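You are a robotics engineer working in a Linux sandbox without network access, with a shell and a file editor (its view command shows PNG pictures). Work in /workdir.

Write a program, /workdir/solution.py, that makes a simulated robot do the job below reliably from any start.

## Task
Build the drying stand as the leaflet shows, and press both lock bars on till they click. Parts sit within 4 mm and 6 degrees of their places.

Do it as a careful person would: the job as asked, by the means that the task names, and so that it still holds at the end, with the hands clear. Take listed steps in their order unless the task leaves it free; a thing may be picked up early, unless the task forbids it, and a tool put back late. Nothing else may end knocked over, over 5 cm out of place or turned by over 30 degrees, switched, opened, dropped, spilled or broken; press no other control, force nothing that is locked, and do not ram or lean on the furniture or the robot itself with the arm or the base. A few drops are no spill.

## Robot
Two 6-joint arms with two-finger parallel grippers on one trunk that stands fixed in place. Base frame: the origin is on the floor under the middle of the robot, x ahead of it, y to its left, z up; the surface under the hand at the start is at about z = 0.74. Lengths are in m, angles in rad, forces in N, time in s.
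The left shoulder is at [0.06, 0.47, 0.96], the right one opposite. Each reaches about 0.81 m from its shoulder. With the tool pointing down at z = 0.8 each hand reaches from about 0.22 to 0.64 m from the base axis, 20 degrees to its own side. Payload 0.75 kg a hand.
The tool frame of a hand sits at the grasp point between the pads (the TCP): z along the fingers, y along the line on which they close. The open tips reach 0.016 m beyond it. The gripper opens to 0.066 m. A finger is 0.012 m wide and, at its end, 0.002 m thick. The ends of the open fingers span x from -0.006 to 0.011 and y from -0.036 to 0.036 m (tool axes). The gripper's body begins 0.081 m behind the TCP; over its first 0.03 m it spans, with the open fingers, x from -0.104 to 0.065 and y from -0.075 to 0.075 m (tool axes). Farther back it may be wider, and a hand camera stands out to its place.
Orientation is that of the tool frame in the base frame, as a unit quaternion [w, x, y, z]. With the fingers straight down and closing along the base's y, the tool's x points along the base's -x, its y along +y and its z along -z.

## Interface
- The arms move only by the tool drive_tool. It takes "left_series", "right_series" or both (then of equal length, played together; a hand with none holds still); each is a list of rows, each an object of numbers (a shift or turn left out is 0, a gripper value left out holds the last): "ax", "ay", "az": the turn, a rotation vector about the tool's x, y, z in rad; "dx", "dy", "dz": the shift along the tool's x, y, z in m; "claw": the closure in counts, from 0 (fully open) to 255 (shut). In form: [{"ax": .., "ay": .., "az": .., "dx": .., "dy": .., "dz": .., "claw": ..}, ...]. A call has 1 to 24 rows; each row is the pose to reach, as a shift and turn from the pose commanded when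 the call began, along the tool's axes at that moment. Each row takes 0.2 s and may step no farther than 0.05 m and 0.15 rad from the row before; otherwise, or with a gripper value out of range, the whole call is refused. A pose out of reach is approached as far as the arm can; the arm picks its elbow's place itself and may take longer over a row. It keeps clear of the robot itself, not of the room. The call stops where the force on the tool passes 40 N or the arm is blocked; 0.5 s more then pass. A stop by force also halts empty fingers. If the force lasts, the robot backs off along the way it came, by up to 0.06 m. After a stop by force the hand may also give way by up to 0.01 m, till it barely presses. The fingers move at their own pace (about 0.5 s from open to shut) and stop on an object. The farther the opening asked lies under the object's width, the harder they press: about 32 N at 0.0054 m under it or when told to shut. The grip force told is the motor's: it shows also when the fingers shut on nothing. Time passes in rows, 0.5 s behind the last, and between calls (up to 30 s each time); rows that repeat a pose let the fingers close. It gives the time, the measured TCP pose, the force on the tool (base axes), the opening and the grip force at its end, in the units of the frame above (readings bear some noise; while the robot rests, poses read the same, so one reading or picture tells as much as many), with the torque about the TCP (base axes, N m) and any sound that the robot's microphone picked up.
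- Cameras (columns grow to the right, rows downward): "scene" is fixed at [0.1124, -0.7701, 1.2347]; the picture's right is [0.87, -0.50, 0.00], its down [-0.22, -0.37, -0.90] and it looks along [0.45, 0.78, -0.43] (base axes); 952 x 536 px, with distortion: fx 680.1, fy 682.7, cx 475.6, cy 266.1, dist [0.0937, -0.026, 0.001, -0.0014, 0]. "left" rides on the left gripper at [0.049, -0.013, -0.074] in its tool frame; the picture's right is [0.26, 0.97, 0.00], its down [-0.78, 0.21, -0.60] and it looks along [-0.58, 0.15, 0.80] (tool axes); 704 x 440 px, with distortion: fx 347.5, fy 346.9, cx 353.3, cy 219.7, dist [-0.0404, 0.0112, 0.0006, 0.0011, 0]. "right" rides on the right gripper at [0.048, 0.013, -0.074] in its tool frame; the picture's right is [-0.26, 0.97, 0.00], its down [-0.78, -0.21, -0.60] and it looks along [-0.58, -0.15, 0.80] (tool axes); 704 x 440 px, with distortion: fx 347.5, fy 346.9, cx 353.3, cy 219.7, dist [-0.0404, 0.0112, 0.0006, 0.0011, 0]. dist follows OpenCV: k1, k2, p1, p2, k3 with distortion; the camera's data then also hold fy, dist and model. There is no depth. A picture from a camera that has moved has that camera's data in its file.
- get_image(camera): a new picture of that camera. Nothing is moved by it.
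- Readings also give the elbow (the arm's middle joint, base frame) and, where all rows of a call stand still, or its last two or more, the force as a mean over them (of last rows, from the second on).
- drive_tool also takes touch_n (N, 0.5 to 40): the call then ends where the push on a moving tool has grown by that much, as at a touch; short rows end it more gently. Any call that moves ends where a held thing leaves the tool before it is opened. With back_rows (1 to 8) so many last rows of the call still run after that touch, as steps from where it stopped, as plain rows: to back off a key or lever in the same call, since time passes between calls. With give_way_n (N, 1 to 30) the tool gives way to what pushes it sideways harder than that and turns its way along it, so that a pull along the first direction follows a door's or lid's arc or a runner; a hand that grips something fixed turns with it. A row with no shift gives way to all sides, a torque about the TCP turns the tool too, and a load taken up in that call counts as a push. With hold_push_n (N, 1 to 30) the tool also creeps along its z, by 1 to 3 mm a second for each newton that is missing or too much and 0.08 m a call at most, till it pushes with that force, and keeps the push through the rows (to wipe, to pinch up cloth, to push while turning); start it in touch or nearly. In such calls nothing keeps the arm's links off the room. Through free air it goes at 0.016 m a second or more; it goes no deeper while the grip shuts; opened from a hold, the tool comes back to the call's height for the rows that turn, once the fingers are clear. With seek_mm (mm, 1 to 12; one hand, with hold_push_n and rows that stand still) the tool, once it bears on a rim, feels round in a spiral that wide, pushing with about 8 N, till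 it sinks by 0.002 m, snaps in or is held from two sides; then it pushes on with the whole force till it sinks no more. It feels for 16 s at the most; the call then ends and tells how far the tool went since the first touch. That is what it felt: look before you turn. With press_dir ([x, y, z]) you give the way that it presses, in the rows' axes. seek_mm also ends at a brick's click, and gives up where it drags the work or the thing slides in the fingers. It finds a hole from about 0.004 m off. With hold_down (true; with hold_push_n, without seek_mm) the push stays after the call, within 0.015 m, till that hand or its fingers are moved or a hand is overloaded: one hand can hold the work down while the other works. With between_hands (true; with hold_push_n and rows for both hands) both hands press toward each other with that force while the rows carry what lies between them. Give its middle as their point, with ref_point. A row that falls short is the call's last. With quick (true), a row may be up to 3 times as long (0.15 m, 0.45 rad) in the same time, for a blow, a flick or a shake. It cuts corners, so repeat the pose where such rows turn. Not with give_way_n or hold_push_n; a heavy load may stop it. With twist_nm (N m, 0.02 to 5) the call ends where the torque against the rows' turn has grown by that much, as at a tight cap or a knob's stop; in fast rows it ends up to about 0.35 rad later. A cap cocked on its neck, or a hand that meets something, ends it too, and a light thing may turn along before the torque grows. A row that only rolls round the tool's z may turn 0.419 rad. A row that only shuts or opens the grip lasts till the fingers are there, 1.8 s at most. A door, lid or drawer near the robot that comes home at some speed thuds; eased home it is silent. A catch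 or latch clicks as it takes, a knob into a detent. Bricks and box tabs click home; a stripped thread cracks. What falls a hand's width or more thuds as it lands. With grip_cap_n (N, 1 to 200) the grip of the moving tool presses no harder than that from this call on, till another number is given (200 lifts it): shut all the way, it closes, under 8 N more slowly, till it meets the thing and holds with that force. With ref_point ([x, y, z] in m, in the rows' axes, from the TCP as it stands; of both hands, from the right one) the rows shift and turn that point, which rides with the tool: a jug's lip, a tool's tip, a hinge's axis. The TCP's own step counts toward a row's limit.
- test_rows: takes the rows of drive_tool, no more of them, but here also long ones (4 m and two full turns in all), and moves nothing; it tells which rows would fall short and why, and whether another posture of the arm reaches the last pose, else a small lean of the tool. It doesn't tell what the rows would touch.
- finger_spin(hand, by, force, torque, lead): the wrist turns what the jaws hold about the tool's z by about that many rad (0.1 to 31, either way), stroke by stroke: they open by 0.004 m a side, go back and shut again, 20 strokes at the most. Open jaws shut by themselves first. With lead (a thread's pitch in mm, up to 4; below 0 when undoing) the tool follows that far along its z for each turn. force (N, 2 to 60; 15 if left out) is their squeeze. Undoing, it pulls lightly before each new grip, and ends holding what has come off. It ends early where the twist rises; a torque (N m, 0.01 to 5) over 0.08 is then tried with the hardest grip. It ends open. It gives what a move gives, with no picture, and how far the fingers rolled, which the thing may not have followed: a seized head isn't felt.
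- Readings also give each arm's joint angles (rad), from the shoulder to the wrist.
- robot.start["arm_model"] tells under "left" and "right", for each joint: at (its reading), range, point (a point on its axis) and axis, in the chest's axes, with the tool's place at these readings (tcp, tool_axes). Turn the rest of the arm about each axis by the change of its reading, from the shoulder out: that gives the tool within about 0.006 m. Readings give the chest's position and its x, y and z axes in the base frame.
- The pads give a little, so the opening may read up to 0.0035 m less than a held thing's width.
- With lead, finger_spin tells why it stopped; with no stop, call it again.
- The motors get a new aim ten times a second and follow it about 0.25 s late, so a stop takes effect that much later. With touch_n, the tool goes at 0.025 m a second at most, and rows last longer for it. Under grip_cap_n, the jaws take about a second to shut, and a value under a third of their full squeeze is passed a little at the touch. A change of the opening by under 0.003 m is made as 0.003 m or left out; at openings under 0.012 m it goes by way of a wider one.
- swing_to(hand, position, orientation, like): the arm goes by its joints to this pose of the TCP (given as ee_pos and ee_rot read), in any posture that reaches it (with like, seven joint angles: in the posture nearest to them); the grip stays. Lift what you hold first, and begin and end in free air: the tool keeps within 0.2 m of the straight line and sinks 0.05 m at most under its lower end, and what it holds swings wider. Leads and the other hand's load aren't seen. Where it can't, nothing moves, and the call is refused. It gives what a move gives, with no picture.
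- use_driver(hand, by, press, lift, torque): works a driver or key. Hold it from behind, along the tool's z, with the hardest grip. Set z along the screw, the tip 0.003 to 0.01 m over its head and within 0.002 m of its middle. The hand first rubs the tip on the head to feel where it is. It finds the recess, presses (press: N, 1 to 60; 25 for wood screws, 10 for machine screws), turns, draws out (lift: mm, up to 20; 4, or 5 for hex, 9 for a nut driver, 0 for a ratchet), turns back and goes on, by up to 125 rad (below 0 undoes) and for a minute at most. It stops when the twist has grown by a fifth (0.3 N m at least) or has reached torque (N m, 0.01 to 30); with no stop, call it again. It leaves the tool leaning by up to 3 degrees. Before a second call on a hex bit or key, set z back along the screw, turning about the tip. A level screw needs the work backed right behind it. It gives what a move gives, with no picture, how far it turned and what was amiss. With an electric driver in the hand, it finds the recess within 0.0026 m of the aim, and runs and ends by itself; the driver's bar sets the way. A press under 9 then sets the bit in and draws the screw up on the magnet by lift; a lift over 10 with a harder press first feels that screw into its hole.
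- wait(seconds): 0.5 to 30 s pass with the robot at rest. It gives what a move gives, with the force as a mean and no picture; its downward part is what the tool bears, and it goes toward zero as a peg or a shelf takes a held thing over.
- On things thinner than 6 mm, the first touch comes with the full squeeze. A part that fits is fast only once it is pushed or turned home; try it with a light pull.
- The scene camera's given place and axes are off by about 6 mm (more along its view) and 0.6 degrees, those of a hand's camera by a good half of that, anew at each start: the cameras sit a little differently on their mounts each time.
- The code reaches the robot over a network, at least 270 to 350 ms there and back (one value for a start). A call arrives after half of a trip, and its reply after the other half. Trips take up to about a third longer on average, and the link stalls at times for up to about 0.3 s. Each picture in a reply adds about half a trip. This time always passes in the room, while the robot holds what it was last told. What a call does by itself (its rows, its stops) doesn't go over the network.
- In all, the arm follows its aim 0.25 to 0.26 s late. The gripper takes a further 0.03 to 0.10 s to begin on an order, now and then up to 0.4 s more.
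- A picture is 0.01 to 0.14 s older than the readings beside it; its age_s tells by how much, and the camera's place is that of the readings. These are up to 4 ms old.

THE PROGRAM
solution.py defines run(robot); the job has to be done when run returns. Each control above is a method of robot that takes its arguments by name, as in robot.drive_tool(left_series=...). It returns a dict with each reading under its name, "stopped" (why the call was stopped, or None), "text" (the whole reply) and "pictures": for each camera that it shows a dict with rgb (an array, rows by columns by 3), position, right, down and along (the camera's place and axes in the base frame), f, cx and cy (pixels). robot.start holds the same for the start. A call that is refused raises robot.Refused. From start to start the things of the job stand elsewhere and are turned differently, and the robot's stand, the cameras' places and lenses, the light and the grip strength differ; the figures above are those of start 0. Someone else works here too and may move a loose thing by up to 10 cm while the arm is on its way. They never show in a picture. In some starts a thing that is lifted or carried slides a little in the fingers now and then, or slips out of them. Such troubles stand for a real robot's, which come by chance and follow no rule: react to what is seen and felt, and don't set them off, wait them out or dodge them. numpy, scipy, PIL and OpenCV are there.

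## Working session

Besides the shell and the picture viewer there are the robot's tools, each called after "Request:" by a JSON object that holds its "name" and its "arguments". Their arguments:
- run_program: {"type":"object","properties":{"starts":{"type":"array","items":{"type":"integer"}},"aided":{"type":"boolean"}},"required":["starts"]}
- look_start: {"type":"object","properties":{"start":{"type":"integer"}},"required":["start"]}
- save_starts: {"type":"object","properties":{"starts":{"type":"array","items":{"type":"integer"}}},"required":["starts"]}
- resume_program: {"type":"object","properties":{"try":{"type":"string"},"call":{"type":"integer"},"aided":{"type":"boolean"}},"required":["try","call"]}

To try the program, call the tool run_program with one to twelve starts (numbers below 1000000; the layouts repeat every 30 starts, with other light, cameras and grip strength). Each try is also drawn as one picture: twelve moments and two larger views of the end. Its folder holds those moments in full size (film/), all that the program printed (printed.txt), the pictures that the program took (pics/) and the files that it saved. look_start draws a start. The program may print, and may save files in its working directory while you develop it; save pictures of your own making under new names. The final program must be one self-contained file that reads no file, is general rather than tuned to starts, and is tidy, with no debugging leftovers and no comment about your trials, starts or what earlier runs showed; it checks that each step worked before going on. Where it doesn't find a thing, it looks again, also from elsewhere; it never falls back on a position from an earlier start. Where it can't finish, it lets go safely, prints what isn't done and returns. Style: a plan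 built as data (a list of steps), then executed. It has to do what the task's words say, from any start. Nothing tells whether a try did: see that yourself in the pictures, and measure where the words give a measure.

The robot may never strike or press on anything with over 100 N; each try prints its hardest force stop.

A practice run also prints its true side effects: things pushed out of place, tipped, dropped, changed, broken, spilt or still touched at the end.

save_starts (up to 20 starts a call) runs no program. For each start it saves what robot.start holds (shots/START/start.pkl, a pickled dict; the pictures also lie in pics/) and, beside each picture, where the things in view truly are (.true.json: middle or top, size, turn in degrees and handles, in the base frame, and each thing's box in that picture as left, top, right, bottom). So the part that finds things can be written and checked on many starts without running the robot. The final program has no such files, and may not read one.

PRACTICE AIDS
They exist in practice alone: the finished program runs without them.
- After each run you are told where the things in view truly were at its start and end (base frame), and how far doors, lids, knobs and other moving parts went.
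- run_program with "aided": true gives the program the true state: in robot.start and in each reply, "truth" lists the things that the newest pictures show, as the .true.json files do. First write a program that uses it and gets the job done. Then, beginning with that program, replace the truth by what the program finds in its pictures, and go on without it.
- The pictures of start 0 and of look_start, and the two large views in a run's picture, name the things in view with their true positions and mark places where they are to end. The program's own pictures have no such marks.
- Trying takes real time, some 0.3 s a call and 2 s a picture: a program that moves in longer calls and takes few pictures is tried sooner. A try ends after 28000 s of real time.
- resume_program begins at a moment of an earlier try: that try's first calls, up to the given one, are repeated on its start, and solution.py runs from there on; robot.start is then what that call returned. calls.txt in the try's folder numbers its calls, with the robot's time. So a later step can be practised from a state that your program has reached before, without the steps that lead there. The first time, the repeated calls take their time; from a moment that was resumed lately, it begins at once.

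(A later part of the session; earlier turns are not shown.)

View /workdir/runs/030_start202/film.png

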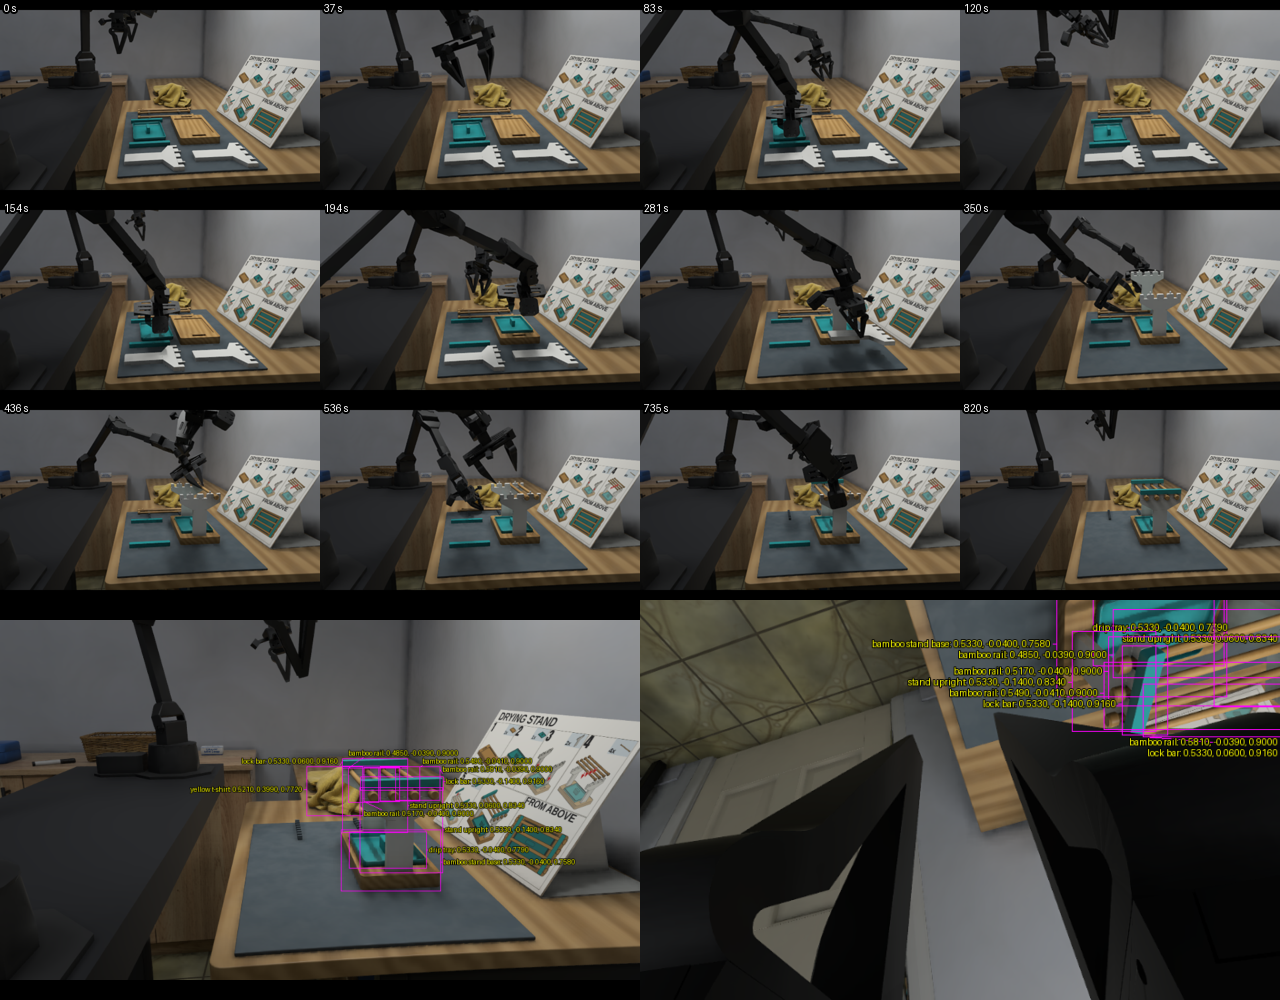

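Request:
{"name": "run_program", "arguments": {"starts": [207,208,209,210,211,212,213,215,216,220,221,223]}}

```text
start 207: the program ran to its end; ended at 841 s after 371 calls; force stops 0; side effects: none; picture: runs/031_start207/film.png
truly, at the start (base frame, m): bamboo stand base middle [0.483, -0.09, 0.758], turned -90.0 degrees; drip tray middle [0.318, -0.09, 0.76], turned -88.0 degrees; stand upright middle [0.326, -0.298, 0.752], turned 2.0 degrees; stand upright middle [0.522, -0.298, 0.752], turned 2.0 degrees; bamboo rail middle [0.39, 0.204, 0.748], turned -180.0 degrees; bamboo rail middle [0.403, 0.135, 0.756], turned 0.0 degrees; bamboo rail middle [0.403, 0.101, 0.756], turned 0.0 degrees; bamboo rail middle [0.403, 0.067, 0.756], turned 0.0 degrees; lock bar middle [0.318, 0.026, 0.753], turned -90.0 degrees; lock bar middle [0.318, -0.206, 0.753], turned -90.0 degrees; stand parts board middle [0.423, -0.09, 0.748], turned -90.0 degrees; yellow t-shirt middle [0.471, 0.35, 0.772], its own corners (two of the hem, then the upper outer ends) [[0.392, 0.345, 0.741], [0.464, 0.354, 0.741], [0.52, 0.251, 0.741], [0.416, 0.426, 0.741]], the middle of its top edge [0.555, 0.327, 0.745], 20% lying open
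truly, at the end (base frame, m): bamboo stand base middle [0.483, -0.09, 0.758], turned -90.0 degrees; drip tray middle [0.483, -0.089, 0.779], turned 90.0 degrees; stand upright middle [0.483, 0.009, 0.835], turned 90.0 degrees; stand upright middle [0.483, -0.19, 0.834], turned 90.0 degrees; bamboo rail middle [0.467, -0.09, 0.9], turned -90.0 degrees; bamboo rail middle [0.435, -0.09, 0.9], turned -90.0 degrees; bamboo rail middle [0.499, -0.09, 0.9], turned -90.0 degrees; bamboo rail middle [0.531, -0.089, 0.9], turned 90.0 degrees; lock bar middle [0.483, -0.19, 0.916], turned -90.0 degrees; lock bar middle [0.483, 0.009, 0.916], turned -90.0 degrees; yellow t-shirt middle [0.471, 0.35, 0.772], its own corners (two of the hem, then the upper outer ends) [[0.392, 0.345, 0.741], [0.464, 0.354, 0.741], [0.52, 0.251, 0.741], [0.416, 0.426, 0.741]], the middle of its top edge [0.555, 0.327, 0.745], 20% lying open; stand parts board middle [0.423, -0.09, 0.748], turned -90.0 degrees
The stand is built, and both lock bars have clicked.

start 208: the program ran to its end; ended at 712 s after 339 calls; force stops 0; side effects: none; picture: runs/031_start208/film.png
truly, at the start (base frame, m): bamboo stand base middle [0.483, -0.04, 0.758], turned -90.0 degrees; drip tray middle [0.318, -0.04, 0.76], turned -88.0 degrees; stand upright middle [0.325, -0.248, 0.752], turned 2.0 degrees; stand upright middle [0.521, -0.248, 0.752], turned 2.0 degrees; bamboo rail middle [0.403, 0.219, 0.756], turned 0.0 degrees; bamboo rail middle [0.403, 0.185, 0.756], turned 0.0 degrees; bamboo rail middle [0.403, 0.151, 0.756], turned 0.0 degrees; bamboo rail middle [0.403, 0.117, 0.756], turned 0.0 degrees; lock bar middle [0.318, 0.076, 0.753], turned -90.0 degrees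; lock bar middle [0.318, -0.156, 0.753], turned -90.0 degrees; stand parts board middle [0.423, -0.04, 0.748], turned -90.0 degrees; yellow t-shirt middle [0.471, 0.399, 0.772], its own corners (two of the hem, then the upper outer ends) [[0.392, 0.395, 0.741], [0.464, 0.403, 0.741], [0.52, 0.301, 0.741], [0.416, 0.476, 0.741]], the middle of its top edge [0.555, 0.377, 0.745], 20% lying open
truly, at the end (base frame, m): bamboo stand base middle [0.483, -0.04, 0.758], turned -90.0 degrees; drip tray middle [0.483, -0.04, 0.779], turned -90.0 degrees; stand upright middle [0.483, -0.139, 0.834], turned 90.0 degrees; stand upright middle [0.483, 0.06, 0.834], turned -90.0 degrees; bamboo rail middle [0.531, -0.041, 0.9], turned 90.0 degrees; bamboo rail middle [0.435, -0.041, 0.9], turned -90.0 degrees; bamboo rail middle [0.467, -0.041, 0.9], turned -90.0 degrees; bamboo rail middle [0.499, -0.04, 0.9], turned -90.0 degrees; lock bar middle [0.483, 0.06, 0.916], turned -90.0 degrees; lock bar middle [0.483, -0.139, 0.916], turned -90.0 degrees; yellow t-shirt middle [0.471, 0.399, 0.772], its own corners (two of the hem, then the upper outer ends) [[0.392, 0.395, 0.741], [0.464, 0.403, 0.741], [0.52, 0.301, 0.741], [0.416, 0.476, 0.741]], the middle of its top edge [0.555, 0.377, 0.745], 20% lying open
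The stand is built, and both lock bars have clicked.

start 209: the program ran to its end; ended at 748 s after 335 calls; force stops 0; side effects: none; picture: runs/031_start209/film.png
truly, at the start (base frame, m): bamboo stand base middle [0.536, -0.07, 0.758], turned -173.0 degrees; drip tray middle [0.318, -0.09, 0.76], turned -88.0 degrees; stand upright middle [0.325, -0.298, 0.752], turned 1.0 degrees; stand upright middle [0.521, -0.298, 0.752], turned 1.0 degrees; bamboo rail middle [0.403, 0.169, 0.756], turned 0.0 degrees; bamboo rail middle [0.403, 0.135, 0.756], turned 0.0 degrees; bamboo rail middle [0.403, 0.101, 0.756], turned 0.0 degrees; bamboo rail middle [0.403, 0.067, 0.756], turned 0.0 degrees; lock bar middle [0.318, 0.026, 0.753], turned -90.0 degrees; lock bar middle [0.318, -0.206, 0.753], turned -90.0 degrees; stand parts board middle [0.423, -0.09, 0.748], turned -90.0 degrees; yellow t-shirt middle [0.471, 0.349, 0.772], its own corners (two of the hem, then the upper outer ends) [[0.392, 0.345, 0.741], [0.464, 0.353, 0.741], [0.52, 0.251, 0.741], [0.416, 0.426, 0.741]], the middle of its top edge [0.555, 0.327, 0.745], 20% lying open
truly, at the end (base frame, m): bamboo stand base middle [0.356, -0.094, 0.758], turned -174.0 degrees; drip tray middle [0.356, -0.094, 0.779], turned 6.0 degrees; stand upright middle [0.257, -0.104, 0.834], turned 6.0 degrees; stand upright middle [0.457, -0.084, 0.834], turned 6.0 degrees; bamboo rail middle [0.359, -0.11, 0.9], turned -174.0 degrees; bamboo rail middle [0.353, -0.046, 0.9], turned 6.0 degrees; bamboo rail middle [0.356, -0.078, 0.9], turned 6.0 degrees; bamboo rail middle [0.362, -0.142, 0.9], turned 6.0 degrees; lock bar middle [0.257, -0.104, 0.916], turned 6.0 degrees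; lock bar middle [0.458, -0.084, 0.916], turned -174.0 degrees; yellow t-shirt middle [0.471, 0.349, 0.772], its own corners (two of the hem, then the upper outer ends) [[0.392, 0.345, 0.741], [0.464, 0.353, 0.741], [0.52, 0.251, 0.741], [0.416, 0.426, 0.741]], the middle of its top edge [0.555, 0.327, 0.745], 20% lying open; stand parts board middle [0.423, -0.09, 0.748], turned -90.0 degrees
truly, parts that move: blue mailer right inner wall turns from 90 (shut) to 0 (open) degrees: 0 at the start, 0 to 0 on the way, 0 at the end; blue mailer right front ear turns from 90 (shut) to 0 (open) degrees: -0 at the start, -0 to -0 on the way, -0 at the end; blue mailer right wall top turns from 90 (shut) to 0 (open) degrees: 0 at the start, 0 to 0 on the way, 0 at the end; blue mailer right outer wall turns from 90 (shut) to 0 (open) degrees: 0 at the start, 0 to 0 on the way, 0 at the end; blue mailer right back ear turns from 90 (shut) to 0 (open) degrees: 0 at the start, 0 to 0 on the way, 0 at the end
The stand is built, and both lock bars have clicked.

start 210: the program ran to its end; ended at 845 s after 372 calls; force stops 0; side effects: none; picture: runs/031_start210/film.png
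truly, at the start (base frame, m): bamboo stand base middle [0.583, -0.09, 0.758], turned -90.0 degrees; drip tray middle [0.418, -0.09, 0.76], turned -88.0 degrees; stand upright middle [0.425, -0.298, 0.752], turned 2.0 degrees; stand upright middle [0.621, -0.298, 0.752], turned 2.0 degrees; bamboo rail middle [0.503, 0.169, 0.756], turned 0.0 degrees; bamboo rail middle [0.503, 0.135, 0.756], turned 0.0 degrees; bamboo rail middle [0.503, 0.101, 0.756], turned 0.0 degrees; bamboo rail middle [0.503, 0.067, 0.756], turned 0.0 degrees; lock bar middle [0.418, 0.026, 0.753], turned -90.0 degrees; lock bar middle [0.418, -0.206, 0.753], turned -90.0 degrees; stand parts board middle [0.523, -0.09, 0.748], turned -90.0 degrees; yellow t-shirt middle [0.571, 0.349, 0.772], its own corners (two of the hem, then the upper outer ends) [[0.492, 0.345, 0.741], [0.564, 0.353, 0.741], [0.62, 0.251, 0.741], [0.516, 0.426, 0.741]], the middle of its top edge [0.655, 0.327, 0.745], 20% lying open
truly, at the end (base frame, m): bamboo stand base middle [0.539, -0.087, 0.758], turned -110.0 degrees; drip tray middle [0.539, -0.087, 0.779], turned -110.0 degrees; stand upright middle [0.574, 0.007, 0.834], turned 70.0 degrees; stand upright middle [0.504, -0.181, 0.834], turned 70.0 degrees; bamboo rail middle [0.494, -0.069, 0.9], turned -110.0 degrees; bamboo rail middle [0.524, -0.082, 0.9], turned -110.0 degrees; bamboo rail middle [0.554, -0.092, 0.9], turned -110.0 degrees; bamboo rail middle [0.584, -0.104, 0.9], turned 70.0 degrees; lock bar middle [0.574, 0.007, 0.916], turned -111.0 degrees; lock bar middle [0.504, -0.181, 0.916], turned -110.0 degrees; yellow t-shirt middle [0.571, 0.349, 0.772], its own corners (two of the hem, then the upper outer ends) [[0.492, 0.345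, 0.741], [0.564, 0.353, 0.741], [0.62, 0.251, 0.741], [0.516, 0.426, 0.741]], the middle of its top edge [0.655, 0.327, 0.745], 20% lying open
truly, parts that move: blue mailer right front ear turns from 90 (shut) to 0 (open) degrees: -0 at the start, -0 to -0 on the way, -0 at the end; blue mailer right outer wall turns from 90 (shut) to 0 (open) degrees: 0 at the start, 0 to 0 on the way, 0 at the end; blue mailer right wall top turns from 90 (shut) to 0 (open) degrees: 0 at the start, 0 to 0 on the way, 0 at the end; blue mailer right inner wall turns from 90 (shut) to 0 (open) degrees: 0 at the start, 0 to 0 on the way, 0 at the end
The stand is built, and both lock bars have clicked.

start 211: the program ran to its end; ended at 868 s after 377 calls; force stops 0; side effects: none; picture: runs/031_start211/film.png
truly, at the start (base frame, m): bamboo stand base middle [0.593, -0.044, 0.758], turned -83.0 degrees; drip tray middle [0.318, -0.04, 0.76], turned -88.0 degrees; stand upright middle [0.326, -0.248, 0.752], turned 3.0 degrees; stand upright middle [0.522, -0.248, 0.752], turned 3.0 degrees; bamboo rail middle [0.403, 0.219, 0.756], turned 0.0 degrees; bamboo rail middle [0.403, 0.185, 0.756], turned 0.0 degrees; bamboo rail middle [0.403, 0.151, 0.756], turned 0.0 degrees; bamboo rail middle [0.403, 0.117, 0.756], turned 0.0 degrees; lock bar middle [0.318, 0.076, 0.753], turned -90.0 degrees; lock bar middle [0.318, -0.156, 0.753], turned -90.0 degrees; stand parts board middle [0.423, -0.04, 0.748], turned -90.0 degrees; yellow t-shirt middle [0.471, 0.4, 0.772], its own corners (two of the hem, then the upper outer ends) [[0.392, 0.395, 0.741], [0.464, 0.404, 0.741], [0.52, 0.301, 0.741], [0.416, 0.476, 0.741]], the middle of its top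 edge [0.555, 0.377, 0.745], 20% lying open
truly, at the end (base frame, m): bamboo stand base middle [0.452, -0.057, 0.758], turned -73.0 degrees; drip tray middle [0.452, -0.057, 0.779], turned -73.0 degrees; stand upright middle [0.423, 0.039, 0.834], turned 107.0 degrees; stand upright middle [0.481, -0.153, 0.834], turned 107.0 degrees; bamboo rail middle [0.498, -0.042, 0.9], turned 107.0 degrees; bamboo rail middle [0.437, -0.061, 0.9], turned 107.0 degrees; bamboo rail middle [0.406, -0.071, 0.9], turned -73.0 degrees; bamboo rail middle [0.467, -0.053, 0.9], turned -73.0 degrees; lock bar middle [0.423, 0.039, 0.916], turned -73.0 degrees; lock bar middle [0.481, -0.152, 0.916], turned -73.0 degrees; yellow t-shirt middle [0.471, 0.4, 0.772], its own corners (two of the hem, then the upper outer ends) [[0.392, 0.395, 0.741], [0.464, 0.404, 0.741], [0.52, 0.301, 0.741], [0.416, 0.476, 0.741]], the middle of its top edge [0.555, 0.377, 0.745], 20% lying open
lay the tray into the base: the tray is not where it was
The stand is built, and both lock bars have clicked.

start 212: the program ran to its end; ended at 962 s after 410 calls; force stops 0; side effects: none; picture: runs/031_start212/film.png
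truly, at the start (base frame, m): bamboo stand base middle [0.483, -0.04, 0.758], turned -90.0 degrees; drip tray middle [0.318, -0.04, 0.76], turned -88.0 degrees; stand upright middle [0.325, -0.248, 0.752], turned 2.0 degrees; stand upright middle [0.521, -0.248, 0.752], turned 2.0 degrees; bamboo rail middle [0.403, 0.219, 0.756], turned 0.0 degrees; bamboo rail middle [0.403, 0.185, 0.756], turned 0.0 degrees; bamboo rail middle [0.403, 0.151, 0.756], turned 0.0 degrees; bamboo rail middle [0.403, 0.117, 0.756], turned 0.0 degrees; lock bar middle [0.318, 0.076, 0.753], turned -90.0 degrees; lock bar middle [0.318, -0.156, 0.753], turned -90.0 degrees; stand parts board middle [0.423, -0.04, 0.748], turned -90.0 degrees; yellow t-shirt middle [0.471, 0.399, 0.772], its own corners (two of the hem, then the upper outer ends) [[0.392, 0.395, 0.741], [0.464, 0.403, 0.741], [0.52, 0.301, 0.741], [0.416, 0.476, 0.741]], the middle of its top edge [0.555, 0.377, 0.745], 20% lying open
truly, at the end (base frame, m): bamboo stand base middle [0.483, -0.04, 0.758], turned -90.0 degrees; drip tray middle [0.483, -0.04, 0.779], turned -90.0 degrees; stand upright middle [0.483, -0.139, 0.835], turned 90.0 degrees; stand upright middle [0.483, 0.06, 0.834], turned -90.0 degrees; bamboo rail middle [0.435, -0.039, 0.9], turned 90.0 degrees; bamboo rail middle [0.467, -0.039, 0.9], turned -90.0 degrees; bamboo rail middle [0.499, -0.04, 0.9], turned -90.0 degrees; bamboo rail middle [0.531, -0.04, 0.9], turned -90.0 degrees; lock bar middle [0.483, 0.06, 0.916], turned -91.0 degrees; lock bar middle [0.483, -0.139, 0.916], turned -90.0 degrees; yellow t-shirt middle [0.471, 0.399, 0.772], its own corners (two of the hem, then the upper outer ends) [[0.392, 0.395, 0.741], [0.464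, 0.403, 0.741], [0.52, 0.301, 0.741], [0.416, 0.476, 0.741]], the middle of its top edge [0.555, 0.377, 0.745], 20% lying open
stand the first upright in a slot: the upright is not between the fingers
The stand is built, and both lock bars have clicked.

start 213: the program ran to its end; ended at 765 s after 360 calls; force stops 0; side effects: none; picture: runs/031_start213/film.png
truly, at the start (base frame, m): bamboo stand base middle [0.483, -0.04, 0.758], turned -90.0 degrees; drip tray middle [0.345, -0.044, 0.76], turned -88.0 degrees; stand upright middle [0.325, -0.248, 0.752], turned 2.0 degrees; stand upright middle [0.521, -0.248, 0.752], turned 2.0 degrees; bamboo rail middle [0.403, 0.219, 0.756], turned 0.0 degrees; bamboo rail middle [0.403, 0.185, 0.756], turned 0.0 degrees; bamboo rail middle [0.403, 0.151, 0.756], turned 0.0 degrees; bamboo rail middle [0.403, 0.117, 0.756], turned 0.0 degrees; lock bar middle [0.318, 0.076, 0.753], turned -90.0 degrees; lock bar middle [0.318, -0.156, 0.753], turned -90.0 degrees; stand parts board middle [0.423, -0.04, 0.748], turned -90.0 degrees; yellow t-shirt middle [0.471, 0.399, 0.772], its own corners (two of the hem, then the upper outer ends) [[0.392, 0.395, 0.741], [0.464, 0.403, 0.741], [0.52, 0.301, 0.741], [0.416, 0.476, 0.741]], the middle of its top edge [0.555, 0.377, 0.745], 20% lying open
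truly, at the end (base frame, m): bamboo stand base middle [0.483, -0.04, 0.758], turned -90.0 degrees; drip tray middle [0.482, -0.04, 0.779], turned -90.0 degrees; stand upright middle [0.483, -0.139, 0.834], turned 90.0 degrees; stand upright middle [0.483, 0.06, 0.835], turned -90.0 degrees; bamboo rail middle [0.531, -0.041, 0.9], turned 90.0 degrees; bamboo rail middle [0.435, -0.041, 0.9], turned 90.0 degrees; bamboo rail middle [0.467, -0.042, 0.9], turned -90.0 degrees; bamboo rail middle [0.499, -0.04, 0.9], turned -90.0 degrees; lock bar middle [0.483, 0.06, 0.916], turned -90.0 degrees; lock bar middle [0.483, -0.139, 0.916], turned -90.0 degrees; yellow t-shirt middle [0.471, 0.399, 0.772], its own corners (two of the hem, then the upper outer ends) [[0.392, 0.395, 0.741], [0.464, 0.403, 0.741], [0.52, 0.301, 0.741], [0.416, 0.476, 0.741]], the middle of its top edge [0.555, 0.377, 0.745], 20% lying open
truly, parts that move: blue mailer right inner wall turns from 90 (shut) to 0 (open) degrees: 0 at the start, 0 to 0 on the way, 0 at the end
The stand is built, and both lock bars have clicked.

start 215: the program ran to its end; ended at 717 s after 345 calls; force stops 0; side effects: none; picture: runs/031_start215/film.png
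truly, at the start (base frame, m): bamboo stand base middle [0.591, -0.075, 0.758], turned -10.0 degrees; drip tray middle [0.368, -0.09, 0.76], turned -88.0 degrees; stand upright middle [0.375, -0.298, 0.752], turned 2.0 degrees; stand upright middle [0.571, -0.298, 0.752], turned 2.0 degrees; bamboo rail middle [0.453, 0.169, 0.756], turned 0.0 degrees; bamboo rail middle [0.453, 0.135, 0.756], turned 0.0 degrees; bamboo rail middle [0.453, 0.101, 0.756], turned 0.0 degrees; bamboo rail middle [0.453, 0.067, 0.756], turned 0.0 degrees; lock bar middle [0.368, 0.026, 0.753], turned -90.0 degrees; lock bar middle [0.368, -0.206, 0.753], turned -90.0 degrees; stand parts board middle [0.473, -0.09, 0.748], turned -90.0 degrees; yellow t-shirt middle [0.521, 0.349, 0.772], its own corners (two of the hem, then the upper outer ends) [[0.442, 0.345, 0.741], [0.514, 0.353, 0.741], [0.57, 0.251, 0.741], [0.466, 0.426, 0.741]], the middle of its top edge [0.605, 0.327, 0.745], 20% lying open
truly, at the end (base frame, m): bamboo stand base middle [0.441, -0.083, 0.758], turned -2.0 degrees; drip tray middle [0.441, -0.083, 0.779], turned 178.0 degrees; stand upright middle [0.541, -0.087, 0.834], turned -2.0 degrees; stand upright middle [0.341, -0.08, 0.834], turned -2.0 degrees; bamboo rail middle [0.443, -0.035, 0.9], turned -2.0 degrees; bamboo rail middle [0.441, -0.067, 0.9], turned -2.0 degrees; bamboo rail middle [0.44, -0.099, 0.9], turned -2.0 degrees; bamboo rail middle [0.44, -0.131, 0.9], turned -2.0 degrees; lock bar middle [0.341, -0.08, 0.916], turned 178.0 degrees; lock bar middle [0.541, -0.087, 0.916], turned -2.0 degrees; yellow t-shirt middle [0.521, 0.349, 0.772], its own corners (two of the hem, then the upper outer ends) [[0.442, 0.345, 0.741], [0.514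, 0.353, 0.741], [0.57, 0.251, 0.741], [0.466, 0.426, 0.741]], the middle of its top edge [0.605, 0.327, 0.745], 20% lying open; stand parts board middle [0.473, -0.09, 0.748], turned -90.0 degrees
The stand is built, and both lock bars have clicked.

start 216: the program ran to its end; ended at 817 s after 384 calls; force stops 0; side effects: none; picture: runs/031_start216/film.png
truly, at the start (base frame, m): bamboo stand base middle [0.545, -0.039, 0.758], turned 177.0 degrees; drip tray middle [0.318, -0.04, 0.76], turned -88.0 degrees; stand upright middle [0.326, -0.248, 0.752], turned 4.0 degrees; stand upright middle [0.522, -0.248, 0.752], turned 4.0 degrees; bamboo rail middle [0.468, 0.261, 0.748], turned -178.0 degrees; bamboo rail middle [0.403, 0.185, 0.756], turned 0.0 degrees; bamboo rail middle [0.403, 0.151, 0.756], turned 0.0 degrees; bamboo rail middle [0.403, 0.117, 0.756], turned 0.0 degrees; lock bar middle [0.538, -0.149, 0.753], turned -96.0 degrees; lock bar middle [0.318, -0.156, 0.753], turned -90.0 degrees; stand parts board middle [0.423, -0.04, 0.748], turned -90.0 degrees; yellow t-shirt middle [0.471, 0.4, 0.772], its own corners (two of the hem, then the upper outer ends) [[0.392, 0.395, 0.741], [0.464, 0.404, 0.741], [0.52, 0.301, 0.741], [0.416, 0.476, 0.741]], the middle of its top edge [0.555, 0.377, 0.745], 20% lying open
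truly, at the end (base frame, m): bamboo stand base middle [0.344, -0.005, 0.758], turned 169.0 degrees; drip tray middle [0.343, -0.006, 0.779], turned 169.0 degrees; stand upright middle [0.442, -0.024, 0.834], turned -11.0 degrees; stand upright middle [0.246, 0.014, 0.834], turned -11.0 degrees; bamboo rail middle [0.333, -0.052, 0.9], turned -11.0 degrees; bamboo rail middle [0.34, -0.021, 0.9], turned 169.0 degrees; bamboo rail middle [0.348, 0.01, 0.9], turned 169.0 degrees; bamboo rail middle [0.353, 0.042, 0.9], turned 169.0 degrees; lock bar middle [0.246, 0.014, 0.916], turned -11.0 degrees; lock bar middle [0.441, -0.024, 0.916], turned 169.0 degrees; yellow t-shirt middle [0.471, 0.4, 0.772], its own corners (two of the hem, then the upper outer ends) [[0.392, 0.395, 0.741], [0.464, 0.404, 0.741], [0.52, 0.301, 0.741], [0.416, 0.476, 0.741]], the middle of its top edge [0.555, 0.377, 0.745], 20% lying open
The stand is built, and both lock bars have clicked.

start 220: the program ran to its end; ended at 948 s after 408 calls; force stops 0; side effects: none; picture: runs/031_start220/film.png
truly, at the start (base frame, m): bamboo stand base middle [0.583, -0.09, 0.758], turned -90.0 degrees; drip tray middle [0.418, -0.09, 0.76], turned -88.0 degrees; stand upright middle [0.425, -0.298, 0.752], turned 2.0 degrees; stand upright middle [0.621, -0.298, 0.752], turned 2.0 degrees; bamboo rail middle [0.477, 0.194, 0.751], turned -176.0 degrees; bamboo rail middle [0.503, 0.135, 0.756], turned 0.0 degrees; bamboo rail middle [0.503, 0.101, 0.756], turned 0.0 degrees; bamboo rail middle [0.503, 0.067, 0.756], turned 0.0 degrees; lock bar middle [0.418, 0.026, 0.753], turned -90.0 degrees; lock bar middle [0.418, -0.206, 0.753], turned -90.0 degrees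; stand parts board middle [0.523, -0.09, 0.748], turned -90.0 degrees; yellow t-shirt middle [0.571, 0.349, 0.772], its own corners (two of the hem, then the upper outer ends) [[0.492, 0.345, 0.741], [0.564, 0.353, 0.741], [0.62, 0.251, 0.741], [0.516, 0.426, 0.741]], the middle of its top edge [0.655, 0.327, 0.745], 20% lying open
truly, at the end (base frame, m): bamboo stand base middle [0.541, -0.083, 0.758], turned -110.0 degrees; drip tray middle [0.54, -0.084, 0.779], turned -110.0 degrees; stand upright middle [0.575, 0.011, 0.834], turned 70.0 degrees; stand upright middle [0.506, -0.178, 0.834], turned 70.0 degrees; bamboo rail middle [0.496, -0.067, 0.9], turned 70.0 degrees; bamboo rail middle [0.526, -0.076, 0.9], turned -110.0 degrees; bamboo rail middle [0.556, -0.089, 0.9], turned -110.0 degrees; bamboo rail middle [0.586, -0.1, 0.9], turned 70.0 degrees; lock bar middle [0.575, 0.011, 0.916], turned -110.0 degrees; lock bar middle [0.506, -0.178, 0.916], turned -110.0 degrees; yellow t-shirt middle [0.571, 0.349, 0.772], its own corners (two of the hem, then the upper outer ends) [[0.492, 0.345, 0.741], [0.564, 0.353, 0.741], [0.62, 0.251, 0.741], [0.516, 0.426, 0.741]], the middle of its top edge [0.655, 0.327, 0.745], 20% lying open
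truly, parts that move: blue mailer right front ear turns from 90 (shut) to 0 (open) degrees: -0 at the start, -0 to -0 on the way, -0 at the end; blue mailer right inner wall turns from 90 (shut) to 0 (open) degrees: 0 at the start, 0 to 0 on the way, 0 at the end; blue mailer right wall top turns from 90 (shut) to 0 (open) degrees: 0 at the start, 0 to 0 on the way, 0 at the end; blue mailer right outer wall turns from 90 (shut) to 0 (open) degrees: 0 at the start, 0 to 0 on the way, 0 at the end
The stand is built, and both lock bars have clicked.

start 221: the program ran to its end; ended at 897 s after 384 calls; force stops 0; side effects: none; picture: runs/031_start221/film.png
truly, at the start (base frame, m): bamboo stand base middle [0.533, 0.06, 0.758], turned -90.0 degrees; drip tray middle [0.362, 0.079, 0.76], turned 8.0 degrees; stand upright middle [0.375, -0.148, 0.752], turned 2.0 degrees; stand upright middle [0.571, -0.148, 0.752], turned 2.0 degrees; bamboo rail middle [0.453, 0.319, 0.756], turned 0.0 degrees; bamboo rail middle [0.453, 0.285, 0.756], turned 0.0 degrees; bamboo rail middle [0.453, 0.251, 0.756], turned 0.0 degrees; bamboo rail middle [0.453, 0.217, 0.756], turned 0.0 degrees; lock bar middle [0.368, 0.176, 0.753], turned -90.0 degrees; lock bar middle [0.368, -0.056, 0.753], turned -90.0 degrees; stand parts board middle [0.473, 0.06, 0.748], turned -90.0 degrees; yellow t-shirt middle [0.521, 0.499, 0.772], its own corners (two of the hem, then the upper outer ends) [[0.442, 0.495, 0.741], [0.514, 0.503, 0.741], [0.57, 0.401, 0.741], [0.466, 0.576, 0.741]], the middle of its top edge [0.605, 0.477, 0.745], 20% lying open
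truly, at the end (base frame, m): bamboo stand base middle [0.533, 0.06, 0.758], turned -90.0 degrees; drip tray middle [0.533, 0.06, 0.779], turned -90.0 degrees; stand upright middle [0.533, -0.04, 0.834], turned 90.0 degrees; stand upright middle [0.533, 0.16, 0.834], turned -90.0 degrees; bamboo rail middle [0.517, 0.059, 0.9], turned 90.0 degrees; bamboo rail middle [0.549, 0.058, 0.9], turned 90.0 degrees; bamboo rail middle [0.485, 0.06, 0.9], turned 90.0 degrees; bamboo rail middle [0.581, 0.059, 0.9], turned -90.0 degrees; lock bar middle [0.533, 0.16, 0.916], turned -90.0 degrees; lock bar middle [0.533, -0.04, 0.916], turned -90.0 degrees; yellow t-shirt middle [0.521, 0.499, 0.772], its own corners (two of the hem, then the upper outer ends) [[0.442, 0.495, 0.741], [0.514, 0.503, 0.741], [0.57, 0.401, 0.741], [0.466, 0.576, 0.741]], the middle of its top edge [0.605, 0.477, 0.745], 20% lying open
lay the tray into the base: the tray is not where it was
The stand is built, and both lock bars have clicked.

start 223: the program ran to its end; ended at 974 s after 419 calls; force stops 0; side effects: none; picture: runs/031_start223/film.png
truly, at the start (base frame, m): bamboo stand base middle [0.598, 0.069, 0.758], turned -8.0 degrees; drip tray middle [0.368, 0.06, 0.76], turned -88.0 degrees; stand upright middle [0.375, -0.148, 0.752], turned 2.0 degrees; stand upright middle [0.571, -0.148, 0.752], turned 2.0 degrees; bamboo rail middle [0.453, 0.319, 0.756], turned 0.0 degrees; bamboo rail middle [0.453, 0.285, 0.756], turned 0.0 degrees; bamboo rail middle [0.453, 0.251, 0.756], turned 0.0 degrees; bamboo rail middle [0.453, 0.217, 0.756], turned 0.0 degrees; lock bar middle [0.368, 0.176, 0.753], turned -90.0 degrees; lock bar middle [0.368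, -0.056, 0.753], turned -90.0 degrees; stand parts board middle [0.473, 0.06, 0.748], turned -90.0 degrees; yellow t-shirt middle [0.521, 0.499, 0.772], its own corners (two of the hem, then the upper outer ends) [[0.442, 0.495, 0.741], [0.514, 0.503, 0.741], [0.57, 0.401, 0.741], [0.466, 0.576, 0.741]], the middle of its top edge [0.605, 0.477, 0.745], 20% lying open
truly, at the end (base frame, m): bamboo stand base middle [0.462, 0.085, 0.758], turned 22.0 degrees; drip tray middle [0.462, 0.085, 0.779], turned 22.0 degrees; stand upright middle [0.555, 0.123, 0.834], turned 22.0 degrees; stand upright middle [0.369, 0.048, 0.834], turned 22.0 degrees; bamboo rail middle [0.468, 0.07, 0.9], turned -158.0 degrees; bamboo rail middle [0.477, 0.04, 0.9], turned -158.0 degrees; bamboo rail middle [0.455, 0.1, 0.9], turned -158.0 degrees; bamboo rail middle [0.444, 0.13, 0.9], turned -158.0 degrees; lock bar middle [0.555, 0.123, 0.916], turned -158.0 degrees; lock bar middle [0.368, 0.047, 0.916], turned 22.0 degrees; yellow t-shirt middle [0.521, 0.499, 0.772], its own corners (two of the hem, then the upper outer ends) [[0.442, 0.495, 0.741], [0.514, 0.503, 0.741], [0.57, 0.401, 0.741], [0.466, 0.576, 0.741]], the middle of its top edge [0.605, 0.477, 0.745], 20% lying open
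The stand is built, and both lock bars have clicked.
```

View /workdir/runs/031_start212/film.png

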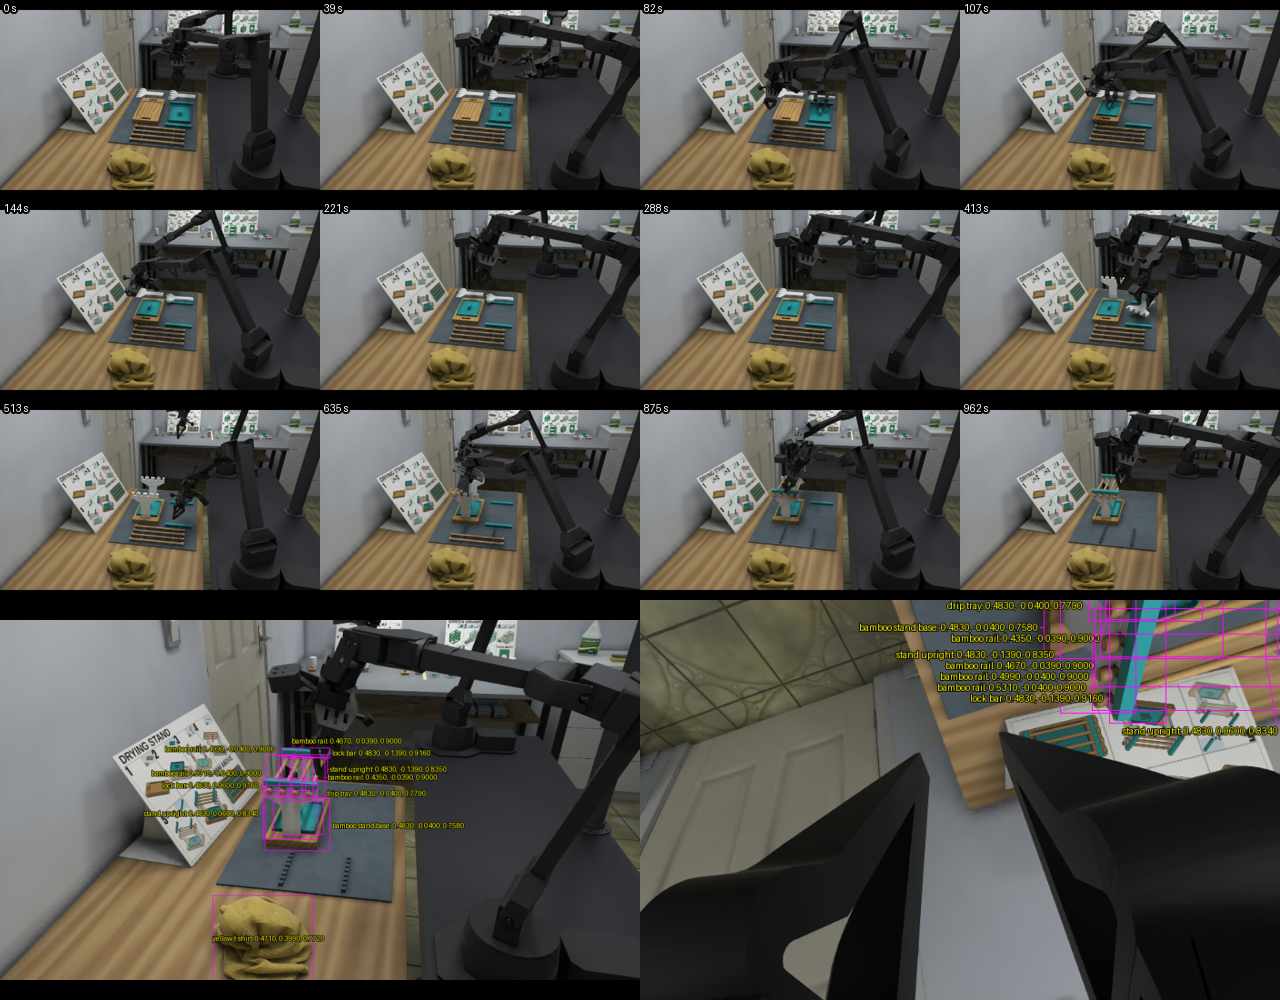

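```bash
cd /workdir; cmp solution.py runs/031_start212/solution.py && cmp solution.py runs/030_start195/solution.py && echo same; grep -n -i -E "open\(|pickle|truth|debug|TODO|start [0-9]|trial|imwrite|print\(" solution.py; cat runs/03[01]_start*/printed.txt | sort | uniq -c; python - <<'E'
import numpy as np
# the end states with the largest visible offsets, measured in the base's own axes (mm)
cases={223:((.462,.085,22),[(.468,.07),(.477,.04),(.455,.1),(.444,.13),(.555,.123),(.368,.047)]),
209:((.356,-.094,-174),[(.359,-.11),(.353,-.046),(.356,-.078),(.362,-.142),(.257,-.104),(.458,-.084)]),
216:((.344,-.005,169),[(.333,-.052),(.34,-.021),(.348,.01),(.353,.042),(.246,.014),(.441,-.024)]),
196:((.533,-.089,-90),[(.517,-.09),(.486,-.089),(.549,-.087),(.581,-.088),(.533,-.189),(.533,.011)])}
seats=np.array([(0,y) for y in (-48,-16,16,48)]+[(100,0),(-100,0)])
for s,((x,y,a),P) in cases.items():
    c,n=np.cos(np.radians(a)),np.sin(np.radians(a)); L=(np.array(P)-[x,y])@np.array([[c,-n],[n,c]])*1e3
    print(s,np.linalg.norm(L[:,None]-seats,axis=2).min(1).round(1))
E
```

```text
same
942:def footprint(shape, pose, cell):
1303:            within = footprint(SHAPES[kind], turn("z", yaw) @ LYING[kind], cell)
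2297:                print(f"empty the {arm.name} hand: {trouble}")
2610:            print(f"{current.name}: {trouble}")
2612:    print("Not done: " + "; ".join(undone) if undone else "The stand is built, and both lock bars have clicked.")
     24 The stand is built, and both lock bars have clicked.
      1 lay the tray into the base: the tray is not between the fingers
      3 lay the tray into the base: the tray is not where it was
      1 set the first lock bar on its pegs: the bar is not where it was
      1 stand the first upright in a slot: the upright is not between the fingers
      1 stand the first upright in a slot: the upright is not where it was
      1 stand the second upright in a slot: the upright is not where it was
223 [0.2 3.  1.  0.5 0.6 1.4]
209 [1.3 2.  1.7 1.  0.6 2.6]
216 [1.8 1.  1.2 0.2 0.2 1.2]
196 [1. 1. 2. 1. 0. 0.]
```

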